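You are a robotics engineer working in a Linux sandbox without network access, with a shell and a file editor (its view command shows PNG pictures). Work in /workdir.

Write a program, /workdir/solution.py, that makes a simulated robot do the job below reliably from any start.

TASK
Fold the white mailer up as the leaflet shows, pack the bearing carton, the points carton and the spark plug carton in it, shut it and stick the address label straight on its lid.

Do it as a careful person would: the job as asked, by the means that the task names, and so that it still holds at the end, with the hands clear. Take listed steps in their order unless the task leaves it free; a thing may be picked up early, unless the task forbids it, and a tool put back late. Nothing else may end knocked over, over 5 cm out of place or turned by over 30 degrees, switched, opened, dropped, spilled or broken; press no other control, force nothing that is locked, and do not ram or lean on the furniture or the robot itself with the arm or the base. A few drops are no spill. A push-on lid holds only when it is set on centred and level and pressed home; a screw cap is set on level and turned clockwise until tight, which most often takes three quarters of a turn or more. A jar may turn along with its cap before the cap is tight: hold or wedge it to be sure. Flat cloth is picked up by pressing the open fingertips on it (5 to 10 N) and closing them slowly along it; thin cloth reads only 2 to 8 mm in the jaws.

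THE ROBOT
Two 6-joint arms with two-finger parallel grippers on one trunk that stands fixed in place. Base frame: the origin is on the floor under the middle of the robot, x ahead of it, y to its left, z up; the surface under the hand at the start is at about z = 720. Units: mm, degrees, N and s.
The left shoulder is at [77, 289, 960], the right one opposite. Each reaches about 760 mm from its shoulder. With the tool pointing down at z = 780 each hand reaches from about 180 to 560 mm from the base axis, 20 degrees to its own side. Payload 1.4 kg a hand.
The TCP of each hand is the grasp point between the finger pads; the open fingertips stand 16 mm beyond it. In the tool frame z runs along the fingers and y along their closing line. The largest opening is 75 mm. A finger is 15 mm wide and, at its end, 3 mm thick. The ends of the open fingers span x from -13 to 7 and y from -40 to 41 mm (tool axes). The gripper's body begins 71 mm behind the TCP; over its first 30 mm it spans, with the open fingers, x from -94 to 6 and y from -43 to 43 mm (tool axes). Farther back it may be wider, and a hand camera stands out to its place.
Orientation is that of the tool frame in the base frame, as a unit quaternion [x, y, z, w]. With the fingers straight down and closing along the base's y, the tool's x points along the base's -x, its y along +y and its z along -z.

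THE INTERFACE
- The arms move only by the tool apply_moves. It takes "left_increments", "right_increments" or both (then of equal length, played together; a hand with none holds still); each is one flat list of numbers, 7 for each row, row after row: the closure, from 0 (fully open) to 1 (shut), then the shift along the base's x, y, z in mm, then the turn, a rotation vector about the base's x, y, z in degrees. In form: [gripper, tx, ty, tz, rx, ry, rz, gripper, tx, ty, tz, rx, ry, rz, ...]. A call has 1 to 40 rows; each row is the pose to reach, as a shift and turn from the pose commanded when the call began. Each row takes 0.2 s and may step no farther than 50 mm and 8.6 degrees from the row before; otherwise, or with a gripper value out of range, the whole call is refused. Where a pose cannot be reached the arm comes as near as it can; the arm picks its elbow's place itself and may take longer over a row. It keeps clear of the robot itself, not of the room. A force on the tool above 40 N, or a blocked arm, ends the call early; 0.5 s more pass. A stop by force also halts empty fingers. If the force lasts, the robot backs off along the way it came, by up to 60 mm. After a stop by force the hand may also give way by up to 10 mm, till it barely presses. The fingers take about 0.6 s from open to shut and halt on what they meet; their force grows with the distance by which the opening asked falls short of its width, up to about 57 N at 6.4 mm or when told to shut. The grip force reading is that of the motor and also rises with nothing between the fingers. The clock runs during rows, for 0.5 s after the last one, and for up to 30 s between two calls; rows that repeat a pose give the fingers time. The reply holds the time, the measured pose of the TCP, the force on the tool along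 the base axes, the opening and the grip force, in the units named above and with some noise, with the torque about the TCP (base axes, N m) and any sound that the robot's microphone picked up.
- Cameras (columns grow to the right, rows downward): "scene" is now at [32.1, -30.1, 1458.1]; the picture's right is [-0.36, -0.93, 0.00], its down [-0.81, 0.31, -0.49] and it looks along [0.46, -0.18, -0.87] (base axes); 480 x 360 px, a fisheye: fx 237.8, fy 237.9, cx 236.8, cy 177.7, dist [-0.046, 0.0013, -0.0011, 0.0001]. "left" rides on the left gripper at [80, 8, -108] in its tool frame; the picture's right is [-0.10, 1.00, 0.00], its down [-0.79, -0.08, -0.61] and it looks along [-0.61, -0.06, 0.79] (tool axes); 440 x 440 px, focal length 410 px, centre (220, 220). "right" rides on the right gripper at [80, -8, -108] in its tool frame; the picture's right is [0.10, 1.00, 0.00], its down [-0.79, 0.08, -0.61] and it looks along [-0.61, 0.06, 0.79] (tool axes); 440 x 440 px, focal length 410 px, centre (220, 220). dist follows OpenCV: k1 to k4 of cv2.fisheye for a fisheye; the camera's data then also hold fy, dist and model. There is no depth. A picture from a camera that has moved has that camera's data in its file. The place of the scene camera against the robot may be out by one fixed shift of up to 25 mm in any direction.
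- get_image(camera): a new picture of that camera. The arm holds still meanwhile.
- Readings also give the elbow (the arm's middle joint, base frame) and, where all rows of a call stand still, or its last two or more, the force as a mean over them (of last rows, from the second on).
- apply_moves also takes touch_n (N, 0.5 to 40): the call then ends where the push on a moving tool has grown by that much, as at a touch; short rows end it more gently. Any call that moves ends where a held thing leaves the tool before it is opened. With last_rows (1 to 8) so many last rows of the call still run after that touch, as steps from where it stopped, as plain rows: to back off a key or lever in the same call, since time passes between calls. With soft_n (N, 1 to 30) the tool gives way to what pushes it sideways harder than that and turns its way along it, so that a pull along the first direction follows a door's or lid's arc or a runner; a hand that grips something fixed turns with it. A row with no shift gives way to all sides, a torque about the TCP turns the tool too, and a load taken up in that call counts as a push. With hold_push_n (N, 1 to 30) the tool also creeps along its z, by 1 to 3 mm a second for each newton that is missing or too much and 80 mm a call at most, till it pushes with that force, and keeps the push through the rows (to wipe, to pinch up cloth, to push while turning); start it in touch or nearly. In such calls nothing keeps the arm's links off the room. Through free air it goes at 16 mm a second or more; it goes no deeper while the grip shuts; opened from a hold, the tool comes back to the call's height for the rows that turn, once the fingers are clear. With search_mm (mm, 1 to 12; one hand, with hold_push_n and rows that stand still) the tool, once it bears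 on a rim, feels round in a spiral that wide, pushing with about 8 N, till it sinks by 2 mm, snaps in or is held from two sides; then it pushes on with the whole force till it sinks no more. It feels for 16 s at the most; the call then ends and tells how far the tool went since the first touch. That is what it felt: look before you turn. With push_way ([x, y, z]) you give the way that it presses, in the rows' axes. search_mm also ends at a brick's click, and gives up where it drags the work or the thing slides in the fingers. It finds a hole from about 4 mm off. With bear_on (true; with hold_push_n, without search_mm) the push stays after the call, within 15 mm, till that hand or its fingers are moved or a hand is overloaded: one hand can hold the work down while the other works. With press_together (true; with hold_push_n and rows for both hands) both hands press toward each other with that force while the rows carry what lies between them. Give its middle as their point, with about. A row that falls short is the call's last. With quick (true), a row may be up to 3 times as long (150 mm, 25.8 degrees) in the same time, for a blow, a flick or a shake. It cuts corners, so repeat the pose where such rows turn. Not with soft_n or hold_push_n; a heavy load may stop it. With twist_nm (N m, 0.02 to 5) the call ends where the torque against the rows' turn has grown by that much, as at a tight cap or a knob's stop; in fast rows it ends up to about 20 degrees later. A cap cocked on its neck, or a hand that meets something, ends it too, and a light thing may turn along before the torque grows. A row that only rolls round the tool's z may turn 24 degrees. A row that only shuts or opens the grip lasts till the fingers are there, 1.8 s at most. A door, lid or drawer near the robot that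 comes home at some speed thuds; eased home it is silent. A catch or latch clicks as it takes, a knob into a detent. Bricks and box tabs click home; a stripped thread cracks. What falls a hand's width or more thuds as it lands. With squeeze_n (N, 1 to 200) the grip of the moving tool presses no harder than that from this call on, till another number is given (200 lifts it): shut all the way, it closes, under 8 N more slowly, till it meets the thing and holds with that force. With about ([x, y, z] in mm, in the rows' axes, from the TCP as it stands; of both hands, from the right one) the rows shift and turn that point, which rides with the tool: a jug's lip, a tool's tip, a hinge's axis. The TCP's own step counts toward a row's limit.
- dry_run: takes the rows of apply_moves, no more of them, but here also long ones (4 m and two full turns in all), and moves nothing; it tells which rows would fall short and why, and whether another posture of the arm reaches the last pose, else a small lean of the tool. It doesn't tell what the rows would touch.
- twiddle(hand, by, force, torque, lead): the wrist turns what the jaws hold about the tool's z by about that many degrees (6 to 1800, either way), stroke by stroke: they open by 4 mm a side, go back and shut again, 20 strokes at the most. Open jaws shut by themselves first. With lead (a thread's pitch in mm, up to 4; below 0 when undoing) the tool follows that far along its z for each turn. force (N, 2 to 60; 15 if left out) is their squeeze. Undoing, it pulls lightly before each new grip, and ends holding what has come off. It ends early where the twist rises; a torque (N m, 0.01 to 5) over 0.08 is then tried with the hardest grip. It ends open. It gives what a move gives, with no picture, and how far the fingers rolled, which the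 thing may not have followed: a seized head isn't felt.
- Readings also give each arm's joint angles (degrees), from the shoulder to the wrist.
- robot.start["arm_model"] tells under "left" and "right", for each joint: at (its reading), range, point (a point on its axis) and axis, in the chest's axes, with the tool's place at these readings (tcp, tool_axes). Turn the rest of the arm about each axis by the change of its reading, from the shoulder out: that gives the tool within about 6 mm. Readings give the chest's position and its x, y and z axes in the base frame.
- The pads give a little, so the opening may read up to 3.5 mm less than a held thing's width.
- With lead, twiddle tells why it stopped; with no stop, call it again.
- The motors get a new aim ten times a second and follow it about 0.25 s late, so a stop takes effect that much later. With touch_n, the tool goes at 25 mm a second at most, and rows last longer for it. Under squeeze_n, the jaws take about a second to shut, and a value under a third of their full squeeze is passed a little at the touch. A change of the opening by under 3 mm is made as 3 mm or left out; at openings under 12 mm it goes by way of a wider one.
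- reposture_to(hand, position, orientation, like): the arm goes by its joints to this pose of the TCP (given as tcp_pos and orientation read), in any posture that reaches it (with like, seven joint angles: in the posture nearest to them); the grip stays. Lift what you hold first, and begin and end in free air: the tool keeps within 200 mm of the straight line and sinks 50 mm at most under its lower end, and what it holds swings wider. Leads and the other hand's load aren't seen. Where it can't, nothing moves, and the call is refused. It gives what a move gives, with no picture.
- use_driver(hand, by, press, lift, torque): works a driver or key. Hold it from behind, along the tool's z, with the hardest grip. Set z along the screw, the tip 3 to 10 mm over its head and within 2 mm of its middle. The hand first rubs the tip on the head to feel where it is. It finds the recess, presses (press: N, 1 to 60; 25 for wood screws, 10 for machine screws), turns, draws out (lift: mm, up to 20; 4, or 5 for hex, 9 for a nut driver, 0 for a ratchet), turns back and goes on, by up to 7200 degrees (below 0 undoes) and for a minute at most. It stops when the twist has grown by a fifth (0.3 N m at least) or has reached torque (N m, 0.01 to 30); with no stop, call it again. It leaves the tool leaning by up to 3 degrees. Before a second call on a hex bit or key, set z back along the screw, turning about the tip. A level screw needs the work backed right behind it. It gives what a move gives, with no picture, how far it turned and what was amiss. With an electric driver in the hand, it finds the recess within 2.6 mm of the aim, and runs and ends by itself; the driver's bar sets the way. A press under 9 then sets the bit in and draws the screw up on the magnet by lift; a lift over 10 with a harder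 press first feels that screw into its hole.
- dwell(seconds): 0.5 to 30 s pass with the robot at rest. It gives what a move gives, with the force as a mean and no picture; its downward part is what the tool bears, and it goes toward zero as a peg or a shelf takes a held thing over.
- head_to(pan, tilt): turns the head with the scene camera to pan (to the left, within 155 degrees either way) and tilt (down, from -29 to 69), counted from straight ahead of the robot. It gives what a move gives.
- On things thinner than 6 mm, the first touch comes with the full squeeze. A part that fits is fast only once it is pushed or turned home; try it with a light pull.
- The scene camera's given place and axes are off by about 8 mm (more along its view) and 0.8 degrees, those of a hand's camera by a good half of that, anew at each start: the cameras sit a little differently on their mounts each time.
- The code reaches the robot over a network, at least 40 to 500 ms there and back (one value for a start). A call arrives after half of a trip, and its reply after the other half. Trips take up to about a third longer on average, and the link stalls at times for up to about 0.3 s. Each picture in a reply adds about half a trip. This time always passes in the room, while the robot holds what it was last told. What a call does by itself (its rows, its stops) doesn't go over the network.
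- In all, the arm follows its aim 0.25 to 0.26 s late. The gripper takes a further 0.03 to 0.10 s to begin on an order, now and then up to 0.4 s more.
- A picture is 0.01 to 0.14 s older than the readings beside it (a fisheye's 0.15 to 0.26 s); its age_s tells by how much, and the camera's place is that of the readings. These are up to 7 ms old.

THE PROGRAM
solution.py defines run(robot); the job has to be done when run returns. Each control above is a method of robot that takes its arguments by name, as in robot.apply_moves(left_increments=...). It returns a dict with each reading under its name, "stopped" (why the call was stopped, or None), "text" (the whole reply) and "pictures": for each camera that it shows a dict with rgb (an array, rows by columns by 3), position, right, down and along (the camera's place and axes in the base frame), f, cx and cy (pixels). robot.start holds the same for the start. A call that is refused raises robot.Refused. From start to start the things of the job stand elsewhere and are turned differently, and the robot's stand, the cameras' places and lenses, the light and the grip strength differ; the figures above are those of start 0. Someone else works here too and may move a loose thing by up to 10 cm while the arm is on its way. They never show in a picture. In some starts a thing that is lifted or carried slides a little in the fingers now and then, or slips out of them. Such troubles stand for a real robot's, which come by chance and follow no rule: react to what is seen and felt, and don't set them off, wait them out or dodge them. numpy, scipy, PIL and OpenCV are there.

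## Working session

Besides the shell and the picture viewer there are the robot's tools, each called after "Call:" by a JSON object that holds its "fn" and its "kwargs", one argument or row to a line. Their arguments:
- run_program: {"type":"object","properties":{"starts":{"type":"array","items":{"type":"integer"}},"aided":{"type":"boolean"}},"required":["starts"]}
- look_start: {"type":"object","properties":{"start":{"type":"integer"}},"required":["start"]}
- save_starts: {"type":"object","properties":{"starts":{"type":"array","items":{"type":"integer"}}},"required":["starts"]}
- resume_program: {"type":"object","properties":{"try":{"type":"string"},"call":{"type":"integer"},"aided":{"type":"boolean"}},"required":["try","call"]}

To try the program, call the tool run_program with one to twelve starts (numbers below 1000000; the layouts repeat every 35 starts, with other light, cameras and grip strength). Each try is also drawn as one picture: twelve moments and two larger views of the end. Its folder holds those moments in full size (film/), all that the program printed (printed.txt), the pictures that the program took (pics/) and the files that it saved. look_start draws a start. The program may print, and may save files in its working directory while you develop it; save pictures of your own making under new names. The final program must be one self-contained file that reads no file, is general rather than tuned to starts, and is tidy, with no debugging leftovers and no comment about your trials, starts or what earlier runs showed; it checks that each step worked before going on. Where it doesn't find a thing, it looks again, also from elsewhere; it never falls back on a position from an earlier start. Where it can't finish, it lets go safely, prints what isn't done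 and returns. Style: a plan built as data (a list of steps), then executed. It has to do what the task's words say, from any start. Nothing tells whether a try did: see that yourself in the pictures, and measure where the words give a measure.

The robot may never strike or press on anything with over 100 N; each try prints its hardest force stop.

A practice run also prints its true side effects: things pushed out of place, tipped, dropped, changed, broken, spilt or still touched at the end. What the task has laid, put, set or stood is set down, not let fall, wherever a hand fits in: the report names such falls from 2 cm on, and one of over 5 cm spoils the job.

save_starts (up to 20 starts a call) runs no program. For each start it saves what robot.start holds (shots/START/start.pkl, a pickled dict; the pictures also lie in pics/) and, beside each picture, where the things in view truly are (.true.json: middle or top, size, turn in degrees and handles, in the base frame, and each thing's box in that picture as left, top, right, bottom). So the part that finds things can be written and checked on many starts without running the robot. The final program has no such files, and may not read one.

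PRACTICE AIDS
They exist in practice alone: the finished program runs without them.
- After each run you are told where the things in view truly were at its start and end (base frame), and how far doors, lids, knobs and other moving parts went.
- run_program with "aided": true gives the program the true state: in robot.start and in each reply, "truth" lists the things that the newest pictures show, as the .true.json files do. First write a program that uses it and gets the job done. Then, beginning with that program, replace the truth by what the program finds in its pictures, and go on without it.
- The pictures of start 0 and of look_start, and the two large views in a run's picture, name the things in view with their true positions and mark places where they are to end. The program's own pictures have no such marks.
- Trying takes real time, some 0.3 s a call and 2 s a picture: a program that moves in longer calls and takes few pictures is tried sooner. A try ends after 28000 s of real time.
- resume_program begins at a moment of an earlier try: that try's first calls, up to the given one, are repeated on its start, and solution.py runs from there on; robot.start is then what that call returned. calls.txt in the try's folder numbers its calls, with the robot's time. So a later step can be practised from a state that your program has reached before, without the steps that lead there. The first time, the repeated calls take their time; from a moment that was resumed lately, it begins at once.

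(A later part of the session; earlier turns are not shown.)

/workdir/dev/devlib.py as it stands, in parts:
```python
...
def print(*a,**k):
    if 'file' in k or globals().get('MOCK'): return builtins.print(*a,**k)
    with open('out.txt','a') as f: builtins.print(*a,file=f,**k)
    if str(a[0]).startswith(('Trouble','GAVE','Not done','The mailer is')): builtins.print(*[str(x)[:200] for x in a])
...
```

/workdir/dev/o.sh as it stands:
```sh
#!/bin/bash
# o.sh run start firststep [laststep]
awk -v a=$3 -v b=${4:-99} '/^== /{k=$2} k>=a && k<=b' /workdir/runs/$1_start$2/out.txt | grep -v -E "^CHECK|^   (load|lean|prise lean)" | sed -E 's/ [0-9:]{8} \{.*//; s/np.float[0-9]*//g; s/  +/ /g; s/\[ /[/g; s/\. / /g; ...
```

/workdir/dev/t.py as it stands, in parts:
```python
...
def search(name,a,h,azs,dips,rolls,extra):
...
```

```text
truly, at the end (base frame, mm): white mailer middle [414.0, 15.0, 721.0], turned -92.0 degrees; white mailer inside top [418.0, 15.0, 723.0], turned -92.0 degrees; white mailer left outer wall middle [418.0, 118.0, 752.0], turned to 90.5 degrees (shut 90.0, open 0.0); white mailer left wall top middle [418.0, 114.0, 784.0], turned to 69.1 degrees (shut 90.0, open 0.0); white mailer left front ear middle [381.0, 115.0, 754.0], turned to 91.2 degrees (shut 90.0, open 0.0); white mailer front wall middle [350.0, 17.0, 752.0], turned to 83.8 degrees (shut 90.0, open 0.0); white mailer back wall middle [477.0, 12.0, 752.0], turned to 87.9 degrees (shut 90.0, open 0.0); white mailer right outer wall middle [409.0, -119.0, 722.0], turned to 0.3 degrees (shut 90.0, open 0.0); white mailer right front ear middle [344.0, -110.0, 750.0], turned to -1.1 degrees (shut 90.0, open 0.0); white mailer left lid wing middle [484.0, 127.0, 843.0], turned to 0.4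 degrees (shut 90.0, open 0.0); white mailer right back ear middle [479.0, -114.0, 750.0], turned to -15.1 degrees (shut 90.0, open 0.0); white mailer lid middle [480.0, 12.0, 842.0], turned to 0.5 degrees (shut 90.0, open 0.0); white mailer right lid wing middle [476.0, -102.0, 844.0], turned to 0.0 degrees (shut 90.0, open 0.0); white mailer right inner wall middle [407.0, -185.0, 732.0], turned to 19.7 degrees (shut 90.0, open 0.0); white mailer tuck flap middle [482.0, 12.0, 929.0], turned to 0.1 degrees (shut 90.0, open 0.0); label feeder middle [577.0, -312.0, 757.0], turned -96.0 degrees
truly, parts that move: white mailer right inner wall turns from 90 (shut) to 0 (open) degrees: 0 at the start, 0 to 41.7 on the way, 19.7 at the end; white mailer right wall top turns from 90 (shut) to 0 (open) degrees: 0 at the start, -0.3 to 0.3 on the way, -0.3 at the end; white mailer right outer wall turns from 90 (shut) to 0 (open) degrees: 0 at the start, 0 to 0.4 on the way, 0.3 at the end; white mailer right front ear turns from 90 (shut) to 0 (open) degrees: -0 at the start, -12.7 to 0.1 on the way, -1.1 at the end; white mailer right back ear turns from 90 (shut) to 0 (open) degrees: 0 at the start, -31.1 to 0.1 on the way, -15.1 at the end; white mailer front wall turns from 90 (shut) to 0 (open) degrees: 0 at the start, 0 to 140.9 on the way, 83.8 at the end; white mailer right lid wing turns from 90 (shut) to 0 (open) degrees: 0 at the start, 0 to 0 on the way, 0 at the end; white mailer back wall turns from 90 (shut) to 0 (open) degrees: -0 at the start, -0.6 to 148.7 on the way, 87.9 at the end
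Trouble as I tried to lift the front wall's edge: the edge slipped from the finger.
Trouble as I tried to roll the left wall over: the side wall's tabs don't click.
GAVE UP roll the left wall over

start 7: the program ran to its end; ended at 1835 s after 946 calls; force stops 3, the hardest at 40 N; side effects: pk mailer is still touched; pk mailer right side is still touched; pk mailer right inner is still touched; pk mailer right roll is still touched; picture: runs/098_start7/film.png
truly, at the start (base frame, mm): white mailer middle [351.0, -28.0, 721.0], turned -76.0 degrees; bearing carton middle [418.0, 266.0, 729.0], turned -37.0 degrees; white mailer inside top [355.0, -28.0, 723.0], turned -76.0 degrees; points carton middle [332.0, -454.0, 730.0], turned 140.0 degrees; spark plug carton middle [502.0, 387.0, 732.0], turned 68.0 degrees; address label middle [515.0, -323.0, 795.0], turned -105.0 degrees; white mailer left wall top middle [310.0, 134.0, 721.0], turned to 0.0 degrees (shut 90.0, open 0.0); white mailer left inner wall middle [302.0, 166.0, 721.0], turned to 0.0 degrees (shut 90.0, open 0.0); white mailer left outer wall middle [318.0, 101.0, 721.0], turned to 0.0 degrees (shut 90.0, open 0.0); white mailer left front ear middle [232.0, 73.0, 721.0], turned to -0.0 degrees (shut 90.0, open 0.0); white mailer right front ear middle [295.0, -174.0, 721.0], turned to -0.0 degrees (shut 90.0, open 0.0); white mailer left back ear middle [408.0, 117.0, 721.0], turned to 0.0 degrees (shut 90.0, open 0.0); white mailer right outer wall middle [384.0, -158.0, 721.0], turned to 0.0 degrees (shut 90.0, open 0.0); white mailer front wall middle [262.0, -51.0, 721.0], turned to 0.0 degrees (shut 90.0, open 0.0); white mailer right wall top middle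 [393.0, -191.0, 721.0], turned to 0.0 degrees (shut 90.0, open 0.0); white mailer right inner wall middle [401.0, -223.0, 721.0], turned to 0.0 degrees (shut 90.0, open 0.0)
truly, at the end (base frame, mm): white mailer middle [395.0, 100.0, 721.0], turned -83.0 degrees; bearing carton middle [397.0, 357.0, 729.0], turned -70.0 degrees; white mailer inside top [399.0, 100.0, 723.0], turned -83.0 degrees; white mailer right outer wall middle [407.0, -3.0, 752.0], turned to 89.8 degrees (shut 90.0, open 0.0); white mailer right inner wall middle [407.0, 3.0, 754.0], turned to 102.3 degrees (shut 90.0, open 0.0); white mailer right wall top middle [407.0, 0.0, 783.0], turned to 78.0 degrees (shut 90.0, open 0.0); white mailer right front ear middle [373.0, -4.0, 751.0], turned to 89.6 degrees (shut 90.0, open 0.0); white mailer front wall middle [334.0, 93.0, 752.0], turned to 89.8 degrees (shut 90.0, open 0.0); white mailer back wall middle [457.0, 107.0, 752.0], turned to 88.9 degrees (shut 90.0, open 0.0); white mailer right lid wing middle [472.0, -7.0, 844.0], turned to 0.5 degrees (shut 90.0, open 0.0); white mailer lid middle [459.0, 107.0, 842.0], turned to 0.2 degrees (shut 90.0, open 0.0); white mailer left lid wing middle [445.0, 221.0, 844.0], turned to -0.4 degrees (shut 90.0, open 0.0); white mailer tuck flap middle [460.0, 107.0, 929.0], turned to 0.1 degrees (shut 90.0, open 0.0); label feeder middle [552.0, -333.0, 757.0], turned -105.0 degrees; leaflet middle [833.0, -104.0, 853.0], turned -93.0 degrees
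truly, parts that move: white mailer left wall top turns from 90 (shut) to 0 (open) degrees: 0 at the start, -0.4 to 83.5 on the way, 83.5 at the end; white mailer left inner wall turns from 90 (shut) to 0 (open) degrees: 0 at the start, 0 to 111.1 on the way, 95.8 at the end; white mailer left outer wall turns from 90 (shut) to 0 (open) degrees: 0 at the start, 0 to 90.9 on the way, 89.6 at the end; white mailer left front ear turns from 90 (shut) to 0 (open) degrees: -0 at the start, -2.3 to 159.9 on the way, 89.5 at the end; white mailer right front ear turns from 90 (shut) to 0 (open) degrees: -0 at the start, -2.3 to 161.7 on the way, 89.6 at the end; white mailer left back ear turns from 90 (shut) to 0 (open) degrees: 0 at the start, -31.8 to 162.8 on the way, 97.1 at the end; white mailer right outer wall turns from 90 (shut) to 0 (open) degrees: 0 at the start, -0.1 to 90.6 on the way, 89.8 at the end; white mailer front wall turns from 90 (shut) to 0 (open) degrees: 0 at the start, 0 to 135.5 on the way, 89.8 at the end
Trouble as I tried to lift the front wall's edge: the edge slipped from the finger.
Trouble as I tried to roll the right wall over: the side wall's tabs don't click.
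GAVE UP roll the right wall over

start 22: the program ran to its end; ended at 1711 s after 851 calls; force stops 0; side effects: pk mailer is still touched; pk mailer right front ear is still touched; picture: runs/098_start22/film.png
truly, at the start (base frame, mm): white mailer middle [511.0, 171.0, 721.0], turned -155.0 degrees; bearing carton middle [509.0, 510.0, 729.0], turned -103.0 degrees; white mailer inside top [512.0, 167.0, 723.0], turned -155.0 degrees; points carton middle [377.0, -37.0, 730.0], turned 72.0 degrees; spark plug carton middle [412.0, 362.0, 732.0], turned -145.0 degrees; address label middle [526.0, -206.0, 795.0], turned -95.0 degrees; white mailer front wall middle [472.0, 254.0, 721.0], turned to 0.0 degrees (shut 90.0, open 0.0); white mailer right front ear middle [357.0, 200.0, 721.0], turned to -0.0 degrees (shut 90.0, open 0.0); white mailer left front ear middle [588.0, 307.0, 721.0], turned to -0.0 degrees (shut 90.0, open 0.0); white mailer right outer wall middle [389.0, 115.0, 721.0], turned to 0.0 degrees (shut 90.0, open 0.0); white mailer right wall top middle [358.0, 101.0, 721.0], turned to 0.0 degrees (shut 90.0, open 0.0); white mailer right inner wall middle [328.0, 87.0, 721.0], turned to 0.0 degrees (shut 90.0, open 0.0); white mailer left outer wall middle [632.0, 227.0, 721.0], turned to 0.0 degrees (shut 90.0, open 0.0); label feeder middle [564.0, -209.0, 757.0], turned -95.0 degrees; white mailer left wall top middle [663.0, 242.0, 721.0], turned to 0.0 degrees (shut 90.0, open 0.0); white mailer back wall middle [549.0, 87.0, 721.0], turned to -0.0 degrees (shut 90.0, open 0.0)
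truly, at the end (base frame, mm): white mailer middle [404.0, 221.0, 721.0], turned -84.0 degrees; white mailer inside top [408.0, 221.0, 723.0], turned -84.0 degrees; spark plug carton middle [419.0, 444.0, 732.0], turned -160.0 degrees; white mailer right front ear middle [377.0, 130.0, 751.0], turned to 116.9 degrees (shut 90.0, open 0.0); white mailer right back ear middle [451.0, 130.0, 752.0], turned to 99.3 degrees (shut 90.0, open 0.0); white mailer front wall middle [343.0, 214.0, 752.0], turned to 89.4 degrees (shut 90.0, open 0.0); white mailer back wall middle [467.0, 228.0, 752.0], turned to 87.9 degrees (shut 90.0, open 0.0); white mailer right outer wall middle [420.0, 88.0, 722.0], turned to 0.0 degrees (shut 90.0, open 0.0); white mailer left inner wall middle [394.0, 316.0, 753.0], turned to 89.6 degrees (shut 90.0, open 0.0); white mailer left wall top middle [393.0, 320.0, 783.0], turned to 89.7 degrees (shut 90.0, open 0.0); white mailer right lid wing middle [482.0, 114.0, 844.0], turned to 0.4 degrees (shut 90.0, open 0.0); white mailer right wall top middle [423.0, 54.0, 722.0], turned to -0.4 degrees (shut 90.0, open 0.0); white mailer lid middle [469.0, 228.0, 842.0], turned to 0.7 degrees (shut 90.0, open 0.0); white mailer right inner wall middle [427.0, 22.0, 731.0], turned to 18.9 degrees (shut 90.0, open 0.0); white mailer tuck flap middle [471.0, 228.0, 929.0], turned to 0.1 degrees (shut 90.0, open 0.0)
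truly, parts that move: white mailer front wall turns from 90 (shut) to 0 (open) degrees: 0 at the start, 0 to 139.9 on the way, 89.4 at the end; white mailer right front ear turns from 90 (shut) to 0 (open) degrees: -0 at the start, -10.5 to 133.9 on the way, 116.9 at the end; white mailer left front ear turns from 90 (shut) to 0 (open) degrees: -0 at the start, -10.5 to 157.5 on the way, 89.5 at the end; white mailer right outer wall turns from 90 (shut) to 0 (open) degrees: 0 at the start, 0 to 1.2 on the way, 0 at the end; white mailer right wall top turns from 90 (shut) to 0 (open) degrees: 0 at the start, -0.4 to 1.5 on the way, -0.4 at the end; white mailer right inner wall turns from 90 (shut) to 0 (open) degrees: 0 at the start, 0 to 40.2 on the way, 18.9 at the end; white mailer left outer wall turns from 90 (shut) to 0 (open) degrees: 0 at the start, -0.1 to 90.8 on the way, 89.5 at the end; white mailer left wall top turns from 90 (shut) to 0 (open) degrees: 0 at the start, -0.2 to 91.1 on the way, 89.7 at the end
Trouble as I tried to fold the right ears in: a move was cut short: stopped in row 3 (right hand): the arm was blocked (forearm on something outside); the commanded pose is now the measured one.
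GAVE UP fold the right ears in

start 12: the program ran to its end; ended at 1440 s after 839 calls; force stops 0; side effects: pk mailer is still touched; pk mailer left side is still touched; pk mailer left inner is still touched; pk mailer left roll is still touched; picture: runs/098_start12/film.png
truly, at the start (base frame, mm): white mailer middle [473.0, -91.0, 721.0], turned 2.0 degrees; bearing carton middle [568.0, 318.0, 729.0], turned -37.0 degrees; white mailer inside top [473.0, -87.0, 723.0], turned 2.0 degrees; points carton middle [318.0, -317.0, 730.0], turned -130.0 degrees; spark plug carton middle [324.0, 230.0, 732.0], turned 87.0 degrees; address label middle [517.0, -296.0, 795.0], turned -76.0 degrees; white mailer left front ear middle [350.0, -187.0, 721.0], turned to -0.0 degrees (shut 90.0, open 0.0); white mailer left lid wing middle [351.0, 87.0, 721.0], turned to 0.0 degrees (shut 90.0, open 0.0); white mailer left back ear middle [342.0, -6.0, 721.0], turned to 0.0 degrees (shut 90.0, open 0.0); white mailer left outer wall middle [339.0, -97.0, 721.0], turned to 0.0 degrees (shut 90.0, open 0.0); white mailer left wall top middle [306.0, -98.0, 721.0], turned to 0.0 degrees (shut 90.0, open 0.0); white mailer left inner wall middle [272.0, -100.0, 721.0], turned to 0.0 degrees (shut 90.0, open 0.0); white mailer front wall middle [477.0, -183.0, 721.0], turned to 0.0 degrees (shut 90.0, open 0.0); white mailer lid middle [466.0, 91.0, 721.0], turned to -0.0 degrees (shut 90.0, open 0.0); white mailer back wall middle [469.0, 1.0, 721.0], turned to -0.0 degrees (shut 90.0, open 0.0); white mailer tuck flap middle [462.0, 178.0, 721.0], turned to -0.0 degrees (shut 90.0, open 0.0)
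truly, at the end (base frame, mm): white mailer middle [424.0, 50.0, 721.0], turned -89.0 degrees; white mailer inside top [428.0, 50.0, 723.0], turned -89.0 degrees; points carton middle [318.0, -317.0, 730.0], turned -130.0 degrees; spark plug carton middle [351.0, 420.0, 732.0], turned -139.0 degrees; white mailer left outer wall middle [422.0, 153.0, 752.0], turned to 90.4 degrees (shut 90.0, open 0.0); white mailer left wall top middle [422.0, 149.0, 783.0], turned to 74.8 degrees (shut 90.0, open 0.0); white mailer left front ear middle [385.0, 149.0, 754.0], turned to 90.0 degrees (shut 90.0, open 0.0); white mailer front wall middle [360.0, 48.0, 752.0], turned to 83.6 degrees (shut 90.0, open 0.0); white mailer back wall middle [489.0, 51.0, 752.0], turned to 84.9 degrees (shut 90.0, open 0.0); white mailer right outer wall middle [427.0, -84.0, 722.0], turned to 0.1 degrees (shut 90.0, open 0.0); white mailer right front ear middle [362.0, -79.0, 750.0], turned to -1.2 degrees (shut 90.0, open 0.0); white mailer right back ear middle [496.0, -75.0, 750.0], turned to -11.0 degrees (shut 90.0, open 0.0); white mailer left lid wing middle [495.0, 166.0, 843.0], turned to -1.3 degrees (shut 90.0, open 0.0); white mailer lid middle [497.0, 51.0, 842.0], turned to -0.0 degrees (shut 90.0, open 0.0); white mailer right lid wing middle [499.0, -63.0, 843.0], turned to 0.0 degrees (shut 90.0, open 0.0); white mailer right inner wall middle [429.0, -149.0, 732.0], turned to 19.9 degrees (shut 90.0, open 0.0)
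truly, parts that move: white mailer left front ear turns from 90 (shut) to 0 (open) degrees: -0 at the start, -13.2 to 159.3 on the way, 90 at the end; white mailer left lid wing turns from 90 (shut) to 0 (open) degrees: 0 at the start, -13.1 to 34.1 on the way, -1.3 at the end; white mailer left back ear turns from 90 (shut) to 0 (open) degrees: 0 at the start, -24.3 to 163.2 on the way, 97.2 at the end; white mailer left outer wall turns from 90 (shut) to 0 (open) degrees: 0 at the start, 0 to 91.7 on the way, 90.4 at the end; white mailer left wall top turns from 90 (shut) to 0 (open) degrees: 0 at the start, -0.3 to 74.8 on the way, 74.8 at the end; white mailer left inner wall turns from 90 (shut) to 0 (open) degrees: 0 at the start, 0 to 105.2 on the way, 105.2 at the end; white mailer front wall turns from 90 (shut) to 0 (open) degrees: 0 at the start, 0 to 141.1 on the way, 83.6 at the end; white mailer lid turns from 90 (shut) to 0 (open) degrees: -0 at the start, -5.5 to 10 on the way, -0 at the end
Trouble as I tried to roll the left wall over: the side wall's tabs don't click.
GAVE UP roll the left wall over

start 16: the program ran to its end; ended at 2075 s after 1112 calls; force stops 1, the hardest at 40 N; side effects: pk mailer is still touched; pk mailer right side is still touched; pk mailer right inner is still touched; pk mailer right roll is still touched; picture: runs/098_start16/film.png
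truly, at the start (base frame, mm): white mailer middle [413.0, 143.0, 721.0], turned 155.0 degrees; bearing carton middle [421.0, 309.0, 729.0], turned 161.0 degrees; white mailer inside top [411.0, 139.0, 723.0], turned 155.0 degrees; points carton middle [481.0, -197.0, 730.0], turned 162.0 degrees; spark plug carton middle [661.0, 353.0, 732.0], turned -44.0 degrees; address label middle [607.0, -332.0, 795.0], turned -119.0 degrees; white mailer right outer wall middle [291.0, 199.0, 721.0], turned to -0.0 degrees (shut 90.0, open 0.0); white mailer right front ear middle [336.0, 279.0, 721.0], turned to -0.0 degrees (shut 90.0, open 0.0); white mailer right wall top middle [261.0, 214.0, 721.0], turned to -0.0 degrees (shut 90.0, open 0.0); white mailer right inner wall middle [230.0, 228.0, 721.0], turned to -0.0 degrees (shut 90.0, open 0.0); white mailer tuck flap middle [299.0, -101.0, 721.0], turned to -0.0 degrees (shut 90.0, open 0.0); white mailer lid middle [336.0, -23.0, 721.0], turned to -0.0 degrees (shut 90.0, open 0.0); white mailer front wall middle [452.0, 226.0, 721.0], turned to 0.0 degrees (shut 90.0, open 0.0); white mailer right back ear middle [259.0, 114.0, 721.0], turned to 0.0 degrees (shut 90.0, open 0.0); white mailer right lid wing middle [231.0, 25.0, 721.0], turned to 0.0 degrees (shut 90.0, open 0.0); white mailer back wall middle [374.0, 59.0, 721.0], turned to -0.0 degrees (shut 90.0, open 0.0)
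truly, at the end (base frame, mm): white mailer middle [391.0, 40.0, 721.0], turned -89.0 degrees; bearing carton middle [443.0, 359.0, 729.0], turned -161.0 degrees; white mailer inside top [395.0, 40.0, 723.0], turned -89.0 degrees; spark plug carton middle [661.0, 353.0, 732.0], turned -44.0 degrees; address label middle [607.0, -332.0, 795.0], turned -119.0 degrees; white mailer right outer wall middle [393.0, -63.0, 752.0], turned to 90.3 degrees (shut 90.0, open 0.0); white mailer right inner wall middle [392.0, -57.0, 754.0], turned to 102.9 degrees (shut 90.0, open 0.0); white mailer right wall top middle [393.0, -60.0, 783.0], turned to 77.4 degrees (shut 90.0, open 0.0); white mailer right front ear middle [358.0, -61.0, 751.0], turned to 89.8 degrees (shut 90.0, open 0.0); white mailer front wall middle [330.0, 39.0, 752.0], turned to 89.9 degrees (shut 90.0, open 0.0); white mailer back wall middle [453.0, 40.0, 752.0], turned to 88.9 degrees (shut 90.0, open 0.0); white mailer left inner wall middle [390.0, 136.0, 754.0], turned to 98.5 degrees (shut 90.0, open 0.0); white mailer left wall top middle [390.0, 140.0, 783.0], turned to 80.7 degrees (shut 90.0, open 0.0); white mailer right lid wing middle [456.0, -74.0, 844.0], turned to 0.0 degrees (shut 90.0, open 0.0); white mailer lid middle [455.0, 40.0, 842.0], turned to 0.4 degrees (shut 90.0, open 0.0); white mailer left lid wing middle [453.0, 155.0, 844.0], turned to 0.1 degrees (shut 90.0, open 0.0)
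truly, parts that move: white mailer right outer wall turns from 90 (shut) to 0 (open) degrees: -0 at the start, -0.1 to 90.7 on the way, 90.3 at the end; white mailer right front ear turns from 90 (shut) to 0 (open) degrees: -0 at the start, -16.6 to 164.4 on the way, 89.8 at the end; white mailer right wall top turns from 90 (shut) to 0 (open) degrees: -0 at the start, -0.2 to 98 on the way, 77.4 at the end; white mailer right inner wall turns from 90 (shut) to 0 (open) degrees: -0 at the start, -0 to 109.7 on the way, 102.9 at the end; white mailer tuck flap turns from 90 (shut) to 0 (open) degrees: -0 at the start, -0 to 0.1 on the way, 0.1 at the end; white mailer lid turns from 90 (shut) to 0 (open) degrees: -0 at the start, -7.3 to 9.6 on the way, 0.4 at the end; white mailer front wall turns from 90 (shut) to 0 (open) degrees: 0 at the start, 0 to 142.3 on the way, 89.9 at the end; white mailer right back ear turns from 90 (shut) to 0 (open) degrees: 0 at the start, -31 to 165.6 on the way, 89.5 at the end
Trouble as I tried to lay the mailer ready: the points carton isn't in the fingers.
Trouble as I tried to roll the right wall over: the side wall's tabs don't click.
GAVE UP roll the right wall over

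start 10: the program ran to its end; ended at 168 s after 91 calls; force stops 0; side effects: none; picture: runs/098_start10/film.png
truly, at the start (base frame, mm): white mailer middle [393.0, 84.0, 721.0], turned -98.0 degrees; bearing carton middle [230.0, 126.0, 729.0], turned 79.0 degrees; white mailer inside top [397.0, 84.0, 723.0], turned -98.0 degrees; points carton middle [468.0, -229.0, 730.0], turned 122.0 degrees; spark plug carton middle [269.0, 331.0, 732.0], turned -75.0 degrees; address label middle [367.0, -410.0, 795.0], turned -101.0 degrees; white mailer right inner wall middle [366.0, -115.0, 721.0], turned to 0.0 degrees (shut 90.0, open 0.0); white mailer right wall top middle [370.0, -82.0, 721.0], turned to 0.0 degrees (shut 90.0, open 0.0); white mailer right outer wall middle [375.0, -49.0, 721.0], turned to 0.0 degrees (shut 90.0, open 0.0); white mailer right front ear middle [286.0, -30.0, 721.0], turned to -0.0 degrees (shut 90.0, open 0.0); white mailer right back ear middle [466.0, -54.0, 721.0], turned to 0.0 degrees (shut 90.0, open 0.0); white mailer left front ear middle [319.0, 222.0, 721.0], turned to -0.0 degrees (shut 90.0, open 0.0); white mailer front wall middle [302.0, 96.0, 721.0], turned to 0.0 degrees (shut 90.0, open 0.0); label feeder middle [404.0, -417.0, 757.0], turned -101.0 degrees; white mailer left outer wall middle [410.0, 217.0, 721.0], turned to 0.0 degrees (shut 90.0, open 0.0); white mailer left wall top middle [415.0, 251.0, 721.0], turned to 0.0 degrees (shut 90.0, open 0.0)
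truly, at the end (base frame, mm): white mailer middle [393.0, 84.0, 721.0], turned -98.0 degrees; bearing carton middle [230.0, 126.0, 729.0], turned 79.0 degrees; white mailer inside top [397.0, 84.0, 723.0], turned -98.0 degrees; points carton middle [468.0, -229.0, 730.0], turned 122.0 degrees; spark plug carton middle [269.0, 331.0, 732.0], turned -75.0 degrees; address label middle [367.0, -410.0, 795.0], turned -101.0 degrees; white mailer front wall middle [302.0, 96.0, 721.0], turned to 0.0 degrees (shut 90.0, open 0.0); white mailer left front ear middle [319.0, 222.0, 721.0], turned to -0.0 degrees (shut 90.0, open 0.0); white mailer right front ear middle [286.0, -30.0, 721.0], turned to -0.0 degrees (shut 90.0, open 0.0); white mailer left outer wall middle [410.0, 217.0, 721.0], turned to 0.0 degrees (shut 90.0, open 0.0); white mailer left wall top middle [415.0, 251.0, 721.0], turned to 0.0 degrees (shut 90.0, open 0.0); white mailer left inner wall middle [419.0, 284.0, 721.0], turned to 0.0 degrees (shut 90.0, open 0.0); white mailer right outer wall middle [375.0, -49.0, 721.0], turned to 0.0 degrees (shut 90.0, open 0.0); label feeder middle [404.0, -417.0, 757.0], turned -101.0 degrees; white mailer back wall middle [484.0, 72.0, 721.0], turned to -0.0 degrees (shut 90.0, open 0.0); white mailer right wall top middle [370.0, -82.0, 721.0], turned to 0.0 degrees (shut 90.0, open 0.0)
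truly, parts that move: white mailer right inner wall turns from 90 (shut) to 0 (open) degrees: 0 at the start, 0 to 0 on the way, 0 at the end; white mailer right wall top turns from 90 (shut) to 0 (open) degrees: 0 at the start, 0 to 0 on the way, 0 at the end; white mailer right outer wall turns from 90 (shut) to 0 (open) degrees: 0 at the start, 0 to 0 on the way, 0 at the end; white mailer right front ear turns from 90 (shut) to 0 (open) degrees: -0 at the start, -0 to -0 on the way, -0 at the end; white mailer right back ear turns from 90 (shut) to 0 (open) degrees: 0 at the start, 0 to 0 on the way, 0 at the end; white mailer left front ear turns from 90 (shut) to 0 (open) degrees: -0 at the start, -0 to -0 on the way, -0 at the end; white mailer front wall turns from 90 (shut) to 0 (open) degrees: 0 at the start, 0 to 0 on the way, 0 at the end; white mailer left outer wall turns from 90 (shut) to 0 (open) degrees: 0 at the start, 0 to 0 on the way, 0 at the end
Trouble as I tried to lay the mailer ready: a pose is out of reach: row 1 (row 1: the arm would meet the robot's body; short by 21.0 mm and 1.0 degrees).
GAVE UP lay the mailer ready

start 13: the program ran to its end; ended at 1784 s after 857 calls; force stops 2, the hardest at 40 N; side effects: pk mailer is still touched; pk mailer left side is still touched; pk mailer left inner is still touched; pk mailer left roll is still touched; picture: runs/098_start13/film.png
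truly, at the start (base frame, mm): white mailer middle [366.0, 39.0, 721.0], turned -25.0 degrees; bearing carton middle [466.0, 377.0, 729.0], turned -12.0 degrees; white mailer inside top [367.0, 42.0, 723.0], turned -25.0 degrees; points carton middle [291.0, -287.0, 730.0], turned 92.0 degrees; spark plug carton middle [283.0, 360.0, 732.0], turned 71.0 degrees; address label middle [421.0, -384.0, 795.0], turned -119.0 degrees; white mailer right front ear middle [442.0, -98.0, 721.0], turned to -0.0 degrees (shut 90.0, open 0.0); white mailer front wall middle [326.0, -44.0, 721.0], turned to 0.0 degrees (shut 90.0, open 0.0); white mailer left back ear middle [289.0, 175.0, 721.0], turned to 0.0 degrees (shut 90.0, open 0.0); white mailer right outer wall middle [487.0, -18.0, 721.0], turned to 0.0 degrees (shut 90.0, open 0.0); white mailer right wall top middle [517.0, -33.0, 721.0], turned to 0.0 degrees (shut 90.0, open 0.0); white mailer left lid wing middle [340.0, 254.0, 721.0], turned to 0.0 degrees (shut 90.0, open 0.0); white mailer left outer wall middle [244.0, 96.0, 721.0], turned to -0.0 degrees (shut 90.0, open 0.0); white mailer left wall top middle [214.0, 111.0, 721.0], turned to 0.0 degrees (shut 90.0, open 0.0); white mailer right inner wall middle [547.0, -47.0, 721.0], turned to 0.0 degrees (shut 90.0, open 0.0); white mailer left inner wall middle [184.0, 125.0, 721.0], turned to -0.0 degrees (shut 90.0, open 0.0)
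truly, at the end (base frame, mm): white mailer middle [424.0, 20.0, 721.0], turned -88.0 degrees; white mailer inside top [428.0, 20.0, 723.0], turned -88.0 degrees; points carton middle [291.0, -287.0, 730.0], turned 92.0 degrees; white mailer left outer wall middle [421.0, 123.0, 752.0], turned to 90.2 degrees (shut 90.0, open 0.0); white mailer left wall top middle [421.0, 120.0, 783.0], turned to 76.5 degrees (shut 90.0, open 0.0); white mailer left front ear middle [384.0, 119.0, 754.0], turned to 89.8 degrees (shut 90.0, open 0.0); white mailer front wall middle [359.0, 19.0, 752.0], turned to 83.7 degrees (shut 90.0, open 0.0); white mailer back wall middle [488.0, 22.0, 752.0], turned to 84.5 degrees (shut 90.0, open 0.0); white mailer right outer wall middle [428.0, -114.0, 722.0], turned to 0.0 degrees (shut 90.0, open 0.0); white mailer right front ear middle [362.0, -109.0, 750.0], turned to -0.9 degrees (shut 90.0, open 0.0); white mailer left lid wing middle [493.0, 137.0, 843.0], turned to 0.6 degrees (shut 90.0, open 0.0); white mailer right back ear middle [496.0, -105.0, 750.0], turned to -8.4 degrees (shut 90.0, open 0.0); white mailer lid middle [496.0, 22.0, 842.0], turned to 0.9 degrees (shut 90.0, open 0.0); white mailer right lid wing middle [499.0, -92.0, 843.0], turned to 0.0 degrees (shut 90.0, open 0.0); white mailer right inner wall middle [429.0, -179.0, 730.0], turned to 17.5 degrees (shut 90.0, open 0.0); white mailer tuck flap middle [503.0, 23.0, 929.0], turned to 0.1 degrees (shut 90.0, open 0.0)
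truly, parts that move: white mailer right front ear turns from 90 (shut) to 0 (open) degrees: -0 at the start, -9.7 to -0 on the way, -0.9 at the end; white mailer front wall turns from 90 (shut) to 0 (open) degrees: 0 at the start, 0 to 139.5 on the way, 83.7 at the end; white mailer left back ear turns from 90 (shut) to 0 (open) degrees: 0 at the start, -19.6 to 160.9 on the way, 89.5 at the end; white mailer right outer wall turns from 90 (shut) to 0 (open) degrees: 0 at the start, 0 to 1.2 on the way, 0 at the end; white mailer right wall top turns from 90 (shut) to 0 (open) degrees: 0 at the start, -1.1 to 1.3 on the way, -0.2 at the end; white mailer left lid wing turns from 90 (shut) to 0 (open) degrees: 0 at the start, -8.8 to 34.5 on the way, 0.6 at the end; white mailer left outer wall turns from 90 (shut) to 0 (open) degrees: -0 at the start, -0 to 92 on the way, 90.2 at the end; white mailer left wall top turns from 90 (shut) to 0 (open) degrees: 0 at the start, -0.2 to 76.5 on the way, 76.5 at the end
Trouble as I tried to lift the front wall's edge: the edge slipped from the finger.
Trouble as I tried to roll the left wall over: the side wall's tabs don't click.
GAVE UP roll the left wall over

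start 15: the program ran to its end; ended at 1706 s after 954 calls; force stops 0; side effects: pk mailer is still touched; pk mailer right side is still touched; pk mailer right inner is still touched; pk mailer right roll is still touched; picture: runs/098_start15/film.png
truly, at the start (base frame, mm): white mailer middle [412.0, 12.0, 721.0], turned -93.0 degrees; bearing carton middle [687.0, 134.0, 729.0], turned 5.0 degrees; white mailer inside top [416.0, 12.0, 723.0], turned -93.0 degrees; points carton middle [349.0, -274.0, 730.0], turned 176.0 degrees; spark plug carton middle [585.0, 192.0, 732.0], turned 161.0 degrees; address label middle [531.0, -385.0, 795.0], turned -126.0 degrees; white mailer right front ear middle [315.0, -110.0, 721.0], turned to -0.0 degrees (shut 90.0, open 0.0); white mailer right wall top middle [403.0, -156.0, 721.0], turned to 0.0 degrees (shut 90.0, open 0.0); white mailer right inner wall middle [401.0, -189.0, 721.0], turned to 0.0 degrees (shut 90.0, open 0.0); white mailer right outer wall middle [405.0, -122.0, 721.0], turned to 0.0 degrees (shut 90.0, open 0.0); white mailer front wall middle [321.0, 17.0, 721.0], turned to 0.0 degrees (shut 90.0, open 0.0); white mailer right back ear middle [496.0, -120.0, 721.0], turned to 0.0 degrees (shut 90.0, open 0.0); white mailer left inner wall middle [423.0, 213.0, 721.0], turned to 0.0 degrees (shut 90.0, open 0.0); white mailer back wall middle [504.0, 7.0, 721.0], turned to -0.0 degrees (shut 90.0, open 0.0); white mailer left wall top middle [422.0, 179.0, 721.0], turned to 0.0 degrees (shut 90.0, open 0.0); white mailer left front ear middle [329.0, 144.0, 721.0], turned to -0.0 degrees (shut 90.0, open 0.0)
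truly, at the end (base frame, mm): white mailer middle [395.0, 14.0, 721.0], turned -88.0 degrees; white mailer inside top [399.0, 14.0, 723.0], turned -88.0 degrees; white mailer right outer wall middle [399.0, -89.0, 752.0], turned to 90.4 degrees (shut 90.0, open 0.0); white mailer right inner wall middle [399.0, -80.0, 755.0], turned to 104.0 degrees (shut 90.0, open 0.0); white mailer right wall top middle [399.0, -86.0, 784.0], turned to 70.1 degrees (shut 90.0, open 0.0); white mailer right front ear middle [365.0, -87.0, 751.0], turned to 90.0 degrees (shut 90.0, open 0.0); white mailer front wall middle [334.0, 11.0, 752.0], turned to 90.1 degrees (shut 90.0, open 0.0); white mailer back wall middle [457.0, 16.0, 752.0], turned to 89.9 degrees (shut 90.0, open 0.0); white mailer left inner wall middle [391.0, 110.0, 754.0], turned to 99.0 degrees (shut 90.0, open 0.0); white mailer left wall top middle [391.0, 114.0, 783.0], turned to 80.3 degrees (shut 90.0, open 0.0); white mailer right lid wing middle [461.0, -99.0, 844.0], turned to -0.8 degrees (shut 90.0, open 0.0); white mailer lid middle [457.0, 16.0, 842.0], turned to 0.1 degrees (shut 90.0, open 0.0); white mailer left lid wing middle [452.0, 131.0, 844.0], turned to -0.3 degrees (shut 90.0, open 0.0); white mailer tuck flap middle [456.0, 16.0, 929.0], turned to 0.2 degrees (shut 90.0, open 0.0)
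truly, parts that move: white mailer right front ear turns from 90 (shut) to 0 (open) degrees: -0 at the start, -63.1 to 163.7 on the way, 90 at the end; white mailer right wall top turns from 90 (shut) to 0 (open) degrees: 0 at the start, -0.3 to 98.4 on the way, 70.1 at the end; white mailer right inner wall turns from 90 (shut) to 0 (open) degrees: 0 at the start, 0 to 104 on the way, 104 at the end; white mailer right outer wall turns from 90 (shut) to 0 (open) degrees: 0 at the start, -0.1 to 90.7 on the way, 90.4 at the end; white mailer front wall turns from 90 (shut) to 0 (open) degrees: 0 at the start, 0 to 156.3 on the way, 90.1 at the end; white mailer right back ear turns from 90 (shut) to 0 (open) degrees: 0 at the start, -46.1 to 166.6 on the way, 89.5 at the end; white mailer left inner wall turns from 90 (shut) to 0 (open) degrees: 0 at the start, 0 to 110.2 on the way, 99 at the end; white mailer back wall turns from 90 (shut) to 0 (open) degrees: -0 at the start, -1 to 152.4 on the way, 89.9 at the end
Trouble as I tried to roll the right wall over: the side wall's tabs don't click.
GAVE UP roll the right wall over

start 5: the program ran to its end; ended at 2171 s after 1008 calls; force stops 1, the hardest at 40 N; side effects: pk mailer is still touched; pk mailer right side is still touched; pk mailer right inner is still touched; pk mailer right roll is still touched; picture: runs/098_start5/film.png
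truly, at the start (base frame, mm): white mailer middle [423.0, -44.0, 721.0], turned -143.0 degrees; bearing carton middle [378.0, 324.0, 729.0], turned 14.0 degrees; white mailer inside top [425.0, -47.0, 723.0], turned -143.0 degrees; points carton middle [421.0, -365.0, 730.0], turned 152.0 degrees; spark plug carton middle [312.0, 194.0, 732.0], turned 108.0 degrees; address label middle [550.0, -438.0, 795.0], turned -87.0 degrees; white mailer right back ear middle [376.0, -194.0, 721.0], turned to 0.0 degrees (shut 90.0, open 0.0); white mailer right lid wing middle [442.0, -260.0, 721.0], turned to 0.0 degrees (shut 90.0, open 0.0); white mailer right outer wall middle [316.0, -125.0, 721.0], turned to 0.0 degrees (shut 90.0, open 0.0); white mailer right wall top middle [289.0, -146.0, 721.0], turned to 0.0 degrees (shut 90.0, open 0.0); white mailer right inner wall middle [263.0, -166.0, 721.0], turned to 0.0 degrees (shut 90.0, open 0.0); white mailer front wall middle [367.0, 29.0, 721.0], turned to 0.0 degrees (shut 90.0, open 0.0); white mailer back wall middle [479.0, -118.0, 721.0], turned to -0.0 degrees (shut 90.0, open 0.0); white mailer lid middle [533.0, -190.0, 721.0], turned to -0.0 degrees (shut 90.0, open 0.0); white mailer left front ear middle [470.0, 105.0, 721.0], turned to -0.0 degrees (shut 90.0, open 0.0); white mailer right front ear middle [267.0, -49.0, 721.0], turned to -0.0 degrees (shut 90.0, open 0.0)
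truly, at the end (base frame, mm): white mailer middle [412.0, 13.0, 721.0], turned -86.0 degrees; white mailer inside top [416.0, 13.0, 723.0], turned -86.0 degrees; white mailer right inner wall middle [419.0, -84.0, 752.0], turned to 89.2 degrees (shut 90.0, open 0.0); white mailer right outer wall middle [419.0, -90.0, 752.0], turned to 90.4 degrees (shut 90.0, open 0.0); white mailer right front ear middle [385.0, -89.0, 751.0], turned to 89.9 degrees (shut 90.0, open 0.0); white mailer right wall top middle [419.0, -86.0, 782.0], turned to 91.3 degrees (shut 90.0, open 0.0); white mailer front wall middle [350.0, 8.0, 752.0], turned to 89.5 degrees (shut 90.0, open 0.0); white mailer back wall middle [473.0, 17.0, 752.0], turned to 89.4 degrees (shut 90.0, open 0.0); white mailer left inner wall middle [405.0, 109.0, 754.0], turned to 98.7 degrees (shut 90.0, open 0.0); white mailer left wall top middle [405.0, 113.0, 783.0], turned to 80.5 degrees (shut 90.0, open 0.0); white mailer right lid wing middle [483.0, -97.0, 844.0], turned to 0.0 degrees (shut 90.0, open 0.0); white mailer lid middle [475.0, 17.0, 842.0], turned to -0.2 degrees (shut 90.0, open 0.0); white mailer left lid wing middle [467.0, 131.0, 844.0], turned to -0.1 degrees (shut 90.0, open 0.0); white mailer tuck flap middle [476.0, 17.0, 929.0], turned to -0.9 degrees (shut 90.0, open 0.0); label feeder middle [588.0, -436.0, 757.0], turned -87.0 degrees; leaflet middle [829.0, -55.0, 853.0], turned -87.0 degrees
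truly, parts that move: white mailer right back ear turns from 90 (shut) to 0 (open) degrees: 0 at the start, -26.2 to 160.6 on the way, 89.5 at the end; white mailer right lid wing turns from 90 (shut) to 0 (open) degrees: 0 at the start, 0 to 0 on the way, 0 at the end; white mailer right outer wall turns from 90 (shut) to 0 (open) degrees: 0 at the start, -0.2 to 90.7 on the way, 90.4 at the end; white mailer right wall top turns from 90 (shut) to 0 (open) degrees: 0 at the start, -0.4 to 98.8 on the way, 91.3 at the end; white mailer right inner wall turns from 90 (shut) to 0 (open) degrees: 0 at the start, 0 to 99.1 on the way, 89.2 at the end; white mailer front wall turns from 90 (shut) to 0 (open) degrees: 0 at the start, 0 to 134.3 on the way, 89.5 at the end; white mailer back wall turns from 90 (shut) to 0 (open) degrees: -0 at the start, -1 to 146.9 on the way, 89.4 at the end; white mailer lid turns from 90 (shut) to 0 (open) degrees: -0 at the start, -6.9 to 9.9 on the way, -0.2 at the end
Trouble as I tried to roll the right wall over: the side wall's tabs don't click.
GAVE UP roll the right wall over

start 2: the program ran to its end; ended at 1786 s after 977 calls; force stops 0; side effects: pk mailer is still touched; pk mailer right side is still touched; pk mailer right inner is still touched; pk mailer front is still touched; picture: runs/098_start2/film.png
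truly, at the start (base frame, mm): white mailer middle [520.0, 16.0, 721.0], turned -158.0 degrees; bearing carton middle [528.0, 416.0, 729.0], turned 172.0 degrees; white mailer inside top [522.0, 12.0, 723.0], turned -158.0 degrees; points carton middle [355.0, -384.0, 730.0], turned 43.0 degrees; spark plug carton middle [374.0, 336.0, 732.0], turned 151.0 degrees; address label middle [490.0, -400.0, 795.0], turned -59.0 degrees; white mailer right back ear middle [436.0, -116.0, 721.0], turned to 0.0 degrees (shut 90.0, open 0.0); white mailer right inner wall middle [334.0, -59.0, 721.0], turned to 0.0 degrees (shut 90.0, open 0.0); white mailer right wall top middle [365.0, -46.0, 721.0], turned to 0.0 degrees (shut 90.0, open 0.0); white mailer right lid wing middle [482.0, -197.0, 721.0], turned to 0.0 degrees (shut 90.0, open 0.0); white mailer right outer wall middle [396.0, -34.0, 721.0], turned to 0.0 degrees (shut 90.0, open 0.0); white mailer right front ear middle [369.0, 53.0, 721.0], turned to -0.0 degrees (shut 90.0, open 0.0); white mailer back wall middle [555.0, -70.0, 721.0], turned to -0.0 degrees (shut 90.0, open 0.0); white mailer lid middle [588.0, -153.0, 721.0], turned to -0.0 degrees (shut 90.0, open 0.0); label feeder middle [522.0, -380.0, 757.0], turned -59.0 degrees; white mailer tuck flap middle [621.0, -234.0, 721.0], turned to -0.0 degrees (shut 90.0, open 0.0)
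truly, at the end (base frame, mm): white mailer middle [404.0, 49.0, 721.0], turned -83.0 degrees; white mailer inside top [408.0, 49.0, 723.0], turned -83.0 degrees; spark plug carton middle [407.0, 374.0, 732.0], turned -161.0 degrees; white mailer right outer wall middle [416.0, -54.0, 752.0], turned to 90.3 degrees (shut 90.0, open 0.0); white mailer right inner wall middle [415.0, -48.0, 755.0], turned to 108.2 degrees (shut 90.0, open 0.0); white mailer right front ear middle [381.0, -55.0, 751.0], turned to 89.8 degrees (shut 90.0, open 0.0); white mailer right wall top middle [415.0, -50.0, 784.0], turned to 71.9 degrees (shut 90.0, open 0.0); white mailer front wall middle [343.0, 42.0, 752.0], turned to 89.6 degrees (shut 90.0, open 0.0); white mailer back wall middle [466.0, 56.0, 752.0], turned to 88.6 degrees (shut 90.0, open 0.0); white mailer right lid wing middle [481.0, -58.0, 844.0], turned to 0.0 degrees (shut 90.0, open 0.0); white mailer lid middle [468.0, 56.0, 842.0], turned to 0.3 degrees (shut 90.0, open 0.0); white mailer left lid wing middle [454.0, 170.0, 844.0], turned to 0.1 degrees (shut 90.0, open 0.0); white mailer tuck flap middle [469.0, 56.0, 929.0], turned to 0.2 degrees (shut 90.0, open 0.0); leaflet middle [852.0, -62.0, 853.0], turned -99.0 degrees
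truly, parts that move: white mailer right back ear turns from 90 (shut) to 0 (open) degrees: 0 at the start, -27.8 to 160 on the way, 89.6 at the end; white mailer right inner wall turns from 90 (shut) to 0 (open) degrees: 0 at the start, 0 to 109.6 on the way, 108.2 at the end; white mailer right wall top turns from 90 (shut) to 0 (open) degrees: 0 at the start, -0.4 to 98 on the way, 71.9 at the end; white mailer right lid wing turns from 90 (shut) to 0 (open) degrees: 0 at the start, 0 to 0 on the way, 0 at the end; white mailer right outer wall turns from 90 (shut) to 0 (open) degrees: 0 at the start, 0 to 90.7 on the way, 90.3 at the end; white mailer right front ear turns from 90 (shut) to 0 (open) degrees: -0 at the start, -3.7 to 166.4 on the way, 89.8 at the end; white mailer back wall turns from 90 (shut) to 0 (open) degrees: -0 at the start, -1.1 to 147.8 on the way, 88.6 at the end; white mailer lid turns from 90 (shut) to 0 (open) degrees: -0 at the start, -7.5 to 9.5 on the way, 0.3 at the end
Trouble as I tried to roll the right wall over: the side wall's tabs don't click.
GAVE UP roll the right wall over
```

```bash
cd /workdir && cat > dev/wall.py <<'E'
import sys,glob,re
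for f in sorted(sum([glob.glob('/workdir/runs/%s*/out.txt'%a) for a in sys.argv[1:]],[])):
    prev=''
    for l in open(f):
        g=lambda k:(re.search(k+r'=(-?\d+)',l) or [0,'?'])[1]
        if re.match(r'\[\d+\] [\d.]+ \[',l): prev='%s/%s'%(g('top'),g('inW'))
        elif re.match(r'\[\d+\] (leant|squeeze|more|seat)',l):
            p=re.search(r' ([lr]) \[([^]]*)\]',l); xyz=[round(float(v)) for v in p[2].split()]; w=re.search(r' w(\d+) g(\d+)',l)
            if 'leant' in l: print('\n'+f.split('/')[3].replace('_start','/'),p[1],'f%s b%s'%(g('fW'),g('bW')),prev,'|',end=' ')
            print('%s/%s(z%d w%s)'%(g('top'),g('inW'),xyz[2],w[1]),end=' ')
        elif 'heard: click' in l and 'TEXT' not in l: print('CLICK'*l.count('click'),end=' ')
        elif 'STOP' in l and '40 N' in l: print('JOLT',end=' ')
print()
E
python3 dev/wall.py 098; ls runs/098_start4/s_*
```

```text
098/1 l f83 b88 89/62 | 74/96(z28 w18) ?/?(z19 w17) 73/?(z19 w17) 72/?(z18 w17) 72/?(z19 w16) 72/?(z15 w16) 71/?(z18 w15) 70/?(z15 w15) 70/?(z19 w14) 69/?(z14 w13) 
098/12 l f83 b85 72/86 | 70/101(z27 w16) 69/?(z19 w14) 69/?(z18 w13) 69/?(z18 w13) 69/?(z17 w12) 69/?(z14 w12) 69/?(z17 w10) 73/?(z13 w9) 74/?(z17 w9) 75/?(z13 w9) JOLT 
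098/13 l f82 b85 65/84 | 62/105(z26 w18) ?/?(z17 w17) ?/?(z16 w17) ?/?(z16 w16) ?/?(z16 w16) 71/?(z12 w15) 70/?(z16 w14) 70/?(z12 w14) JOLT 70/?(z16 w9) 73/?(z12 w9) 
098/15 l f90 b90 90/73 | 70/106(z27 w17) 69/108(z22 w15) 69/110(z21 w10) 69/110(z22 w10) 72/109(z20 w9) 74/?(z19 w9) 75/?(z20 w9) 77/?(z18 w9) 78/?(z20 w9) CLICKCLICK 80/?(z18 w9) 80/?(z18 w9) 
098/15 r f90 b90 98/58 | 78/92(z28 w18) 78/?(z22 w19) 77/93(z21 w18) 77/93(z23 w18) 76/94(z22 w17) 76/95(z19 w17) 74/97(z21 w16) 73/98(z18 w16) 72/101(z21 w15) 70/104(z18 w14) 
098/16 l f85 b89 ?/72 | 76/?(z33 w16) 76/?(z22 w17) 75/?(z22 w17) 75/?(z22 w17) 74/?(z21 w16) 73/?(z19 w16) 71/?(z22 w14) 70/?(z17 w14) 70/?(z22 w9) CLICKCLICK 80/?(z17 w9) 80/?(z18 w9) 
098/16 r f90 b89 98/56 | 70/105(z26 w18) 69/106(z20 w15) 69/107(z19 w12) 69/108(z20 w12) 69/109(z19 w11) 69/109(z16 w11) JOLT 71/109(z19 w9) 74/107(z15 w9) 75/?(z19 w9) 76/?(z15 w9) 
098/2 l f82 b88 68/91 | 63/?(z27 w18) 71/?(z14 w16) 71/?(z15 w16) 71/?(z13 w15) 70/?(z15 w15) 70/?(z10 w14) 69/?(z15 w13) 69/?(z8 w10) CLICKCLICK 80/?(z14 w9) 80/?(z11 w9) 
098/2 r f90 b89 98/54 | 69/109(z32 w18) 70/?(z17 w16) 72/?(z15 w10) 72/?(z17 w10) 72/?(z15 w10) 72/?(z17 w10) 72/?(z14 w9) 72/?(z14 w9) 72/?(z14 w9) 72/?(z14 w9) 
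098/22 l f83 b88 72/107 | 72/?(z27 w20) CLICKCLICK 91/?(z16 w16) 91/?(z12 w15) 
098/4 l f85 b88 77/78 | 75/94(z28 w17) 76/95(z18 w17) 75/96(z17 w17) 75/97(z18 w16) 74/98(z18 w16) 72/100(z16 w15) 70/104(z18 w13) 69/107(z12 w12) 69/110(z18 w10) 76/104(z12 w9) 
098/5 l f82 b85 55/104 | 52/118(z26 w16) 70/?(z18 w14) 70/?(z18 w14) 70/?(z18 w14) 69/?(z18 w13) 69/?(z15 w12) 69/?(z18 w10) JOLT 78/?(z14 w9) CLICKCLICK 81/?(z17 w9) 81/?(z13 w9) CLICKCLICK 
098/5 r f89 b89 98/61 | 80/?(z27 w18) 91/?(z22 w16) 91/?(z20 w9) 91/?(z22 w9) 91/?(z20 w9) 91/?(z18 w9) 91/?(z20 w9) 91/?(z17 w9) 91/?(z20 w9) 91/?(z18 w9) JOLT 
098/7 l f82 b89 65/82 | 59/?(z28 w16) ?/?(z22 w15) ?/?(z20 w15) ?/?(z22 w15) ?/?(z20 w14) ?/?(z18 w14) JOLT ?/?(z20 w9) CLICKCLICK ?/?(z18 w9) ?/?(z18 w9) JOLT 
098/7 r f90 b89 98/48 | 74/97(z23 w17) 74/98(z20 w17) 73/99(z19 w16) 72/100(z20 w16) 71/101(z19 w15) 71/103(z16 w14) 70/105(z18 w14) 69/107(z15 w12) 70/110(z19 w9) 75/105(z15 w9) 
098/9 l f84 b88 91/72 | 75/?(z27 w18) 73/?(z23 w17) 73/?(z20 w17) 73/?(z20 w17) 72/?(z20 w16) 72/?(z18 w16) 71/?(z20 w15) 71/?(z18 w14) 70/?(z20 w14) 69/?(z18 w12) 
runs/098_start4/s_642_ears_scene.png
runs/098_start4/s_727_leant_left.png
runs/098_start4/s_728_leant_scene.png
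runs/098_start4/s_766_failed_scene.png
runs/098_start4/s_767_failed_left.png
runs/098_start4/s_768_failed_right.png
```

```bash
cd /workdir && W=140 dev/o.sh 098 2 12 | sed -n '2,4p;11,19p' ; grep -n "" runs/098_start2/moves.txt | awk -F'[: ]' '$2>915 && $2<945' | cut -d: -f2- | cut -c1-130; for s in 1 4 9 12 13 15 16 2 7 5; do echo -n "$s: "; grep -B1 -E "leant|left the tool" runs/098_start$s/out.txt | grep -E "^\[[0-9]+\] [0-9.]+ \[" | sed -E 's/^\[([0-9]+)\].*\] ([lr]) \[.*/\1\2/' | tr '\n' ' '; done
```

```text
[851] at [387 51] -88.1 share 0.97 err [-3.7 4.2 0.9]
[854] at [387 51] -88.1 share 0.97 err [-3.8 4.2 0.9]
[866] at [387 51] -88.0 share 0.96 err [-4.1 3.8 1 ]
[908] 4.1 [-55.1 67.5] r [78.3 -8.5 56 ] F[3.5 -3.1 3.7] w52 g0 bW=88 fW=90 RinW=47 RoutW=91 RWtop=44 [392,48,721] -89
[911] 3.2 [-56.9 57.2] r [79.5 -7.1 47.1] F[3.9 -3 4.5] w49 g2 bW=88 fW=90 RinW=50 RoutW=91 RWtop=54 [392,48,721] -89
[914] 3.1 [-56 50.7] r [79.3 -4.6 40.3] F[3.4 -2.4 4.5] w49 g1 bW=88 fW=90 RinW=50 RoutW=91 RWtop=63 [392,48,721] -89
[917] 3.0 [-60.1 43.3] r [81.1 -3.1 36.3] F[2.2 -2 3.6] w44 g2 bW=88 fW=90 RinW=52 RoutW=90 RWtop=72 [392,48,721] -89
[920] 3.0 [-64.9 35.5] r [83.4 -1.1 31 ] F[2 -2.2 3.5] w38 g1 bW=88 fW=90 RinW=53 RoutW=90 RWtop=83 [392,48,721] -89
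[923] 3.0 [-72.7 27.5] r [87 -0.3 25.5] F[1.1 -1.9 2.5] w29 g1 bW=88 fW=90 RinW=54 RoutW=89 RWtop=98 [392,48,721] -89
 [933] STOP stopped in row 1 (right hand): the held thing left the tool; the commanded pose is now the measured one
 stop dev ('l', array([0.4, 5.5, 3.2, 11.2, 0.8, -1.1]), array([114., 20]), array([34., 33., 131., -21., 93., 38])) ('r', array([0.4, -0.9, 
[937] leant r [99 33.1 32.2] F[-0.4 -0.4 -1.1] w18 g0 bW=89 fW=90 RinW=109 RoutW=90 RWtop=69 [403,49,721] -83
918 r want[86. -0. 32.] miss[-2. -1. -0.] push[-1.3  0.8 -3. ] w38 g1 dq[ 0.  2. -1.  0.  1. -0.]
921 r want[90. -0. 27.] miss[-3. -1. -2.] push[-0.4  0.8 -3. ] w29 g1 dq[ 0.  2. -0.  1.  1. -1.]
924 l want[-14.   0.   3.] miss[ 2. -4. -2.] push[  1.   1. -17.] w0 g40 dq[ 0.  5.  3.  9.  2. -1.]
925 r want[100.  28.  27.] miss[ -8. -20.  -3.] push[0. 0. 0.] w20 g19 dq[-1.  3.  0. -4.  4. -1.]
938 r want[100.  28.  14.] miss[-5.  1.  3.] push[  0.   0. -15.] w18 g0 dq[ 0.  5.  2.  5. -1.  0.]
942 r want[100.  28.  14.] miss[-2. -1.  1.] push[ 0.  0. -3.] w16 g5 dq[ 0.  2.  0. -0.  0.  0.]
1: 800l 4: 715l 9: 663l 12: 786l 13: 804l 15: 674l 678l 898r 16: 828l 1056r 2: 696l 923r 7: 673l 5: 732l 
```

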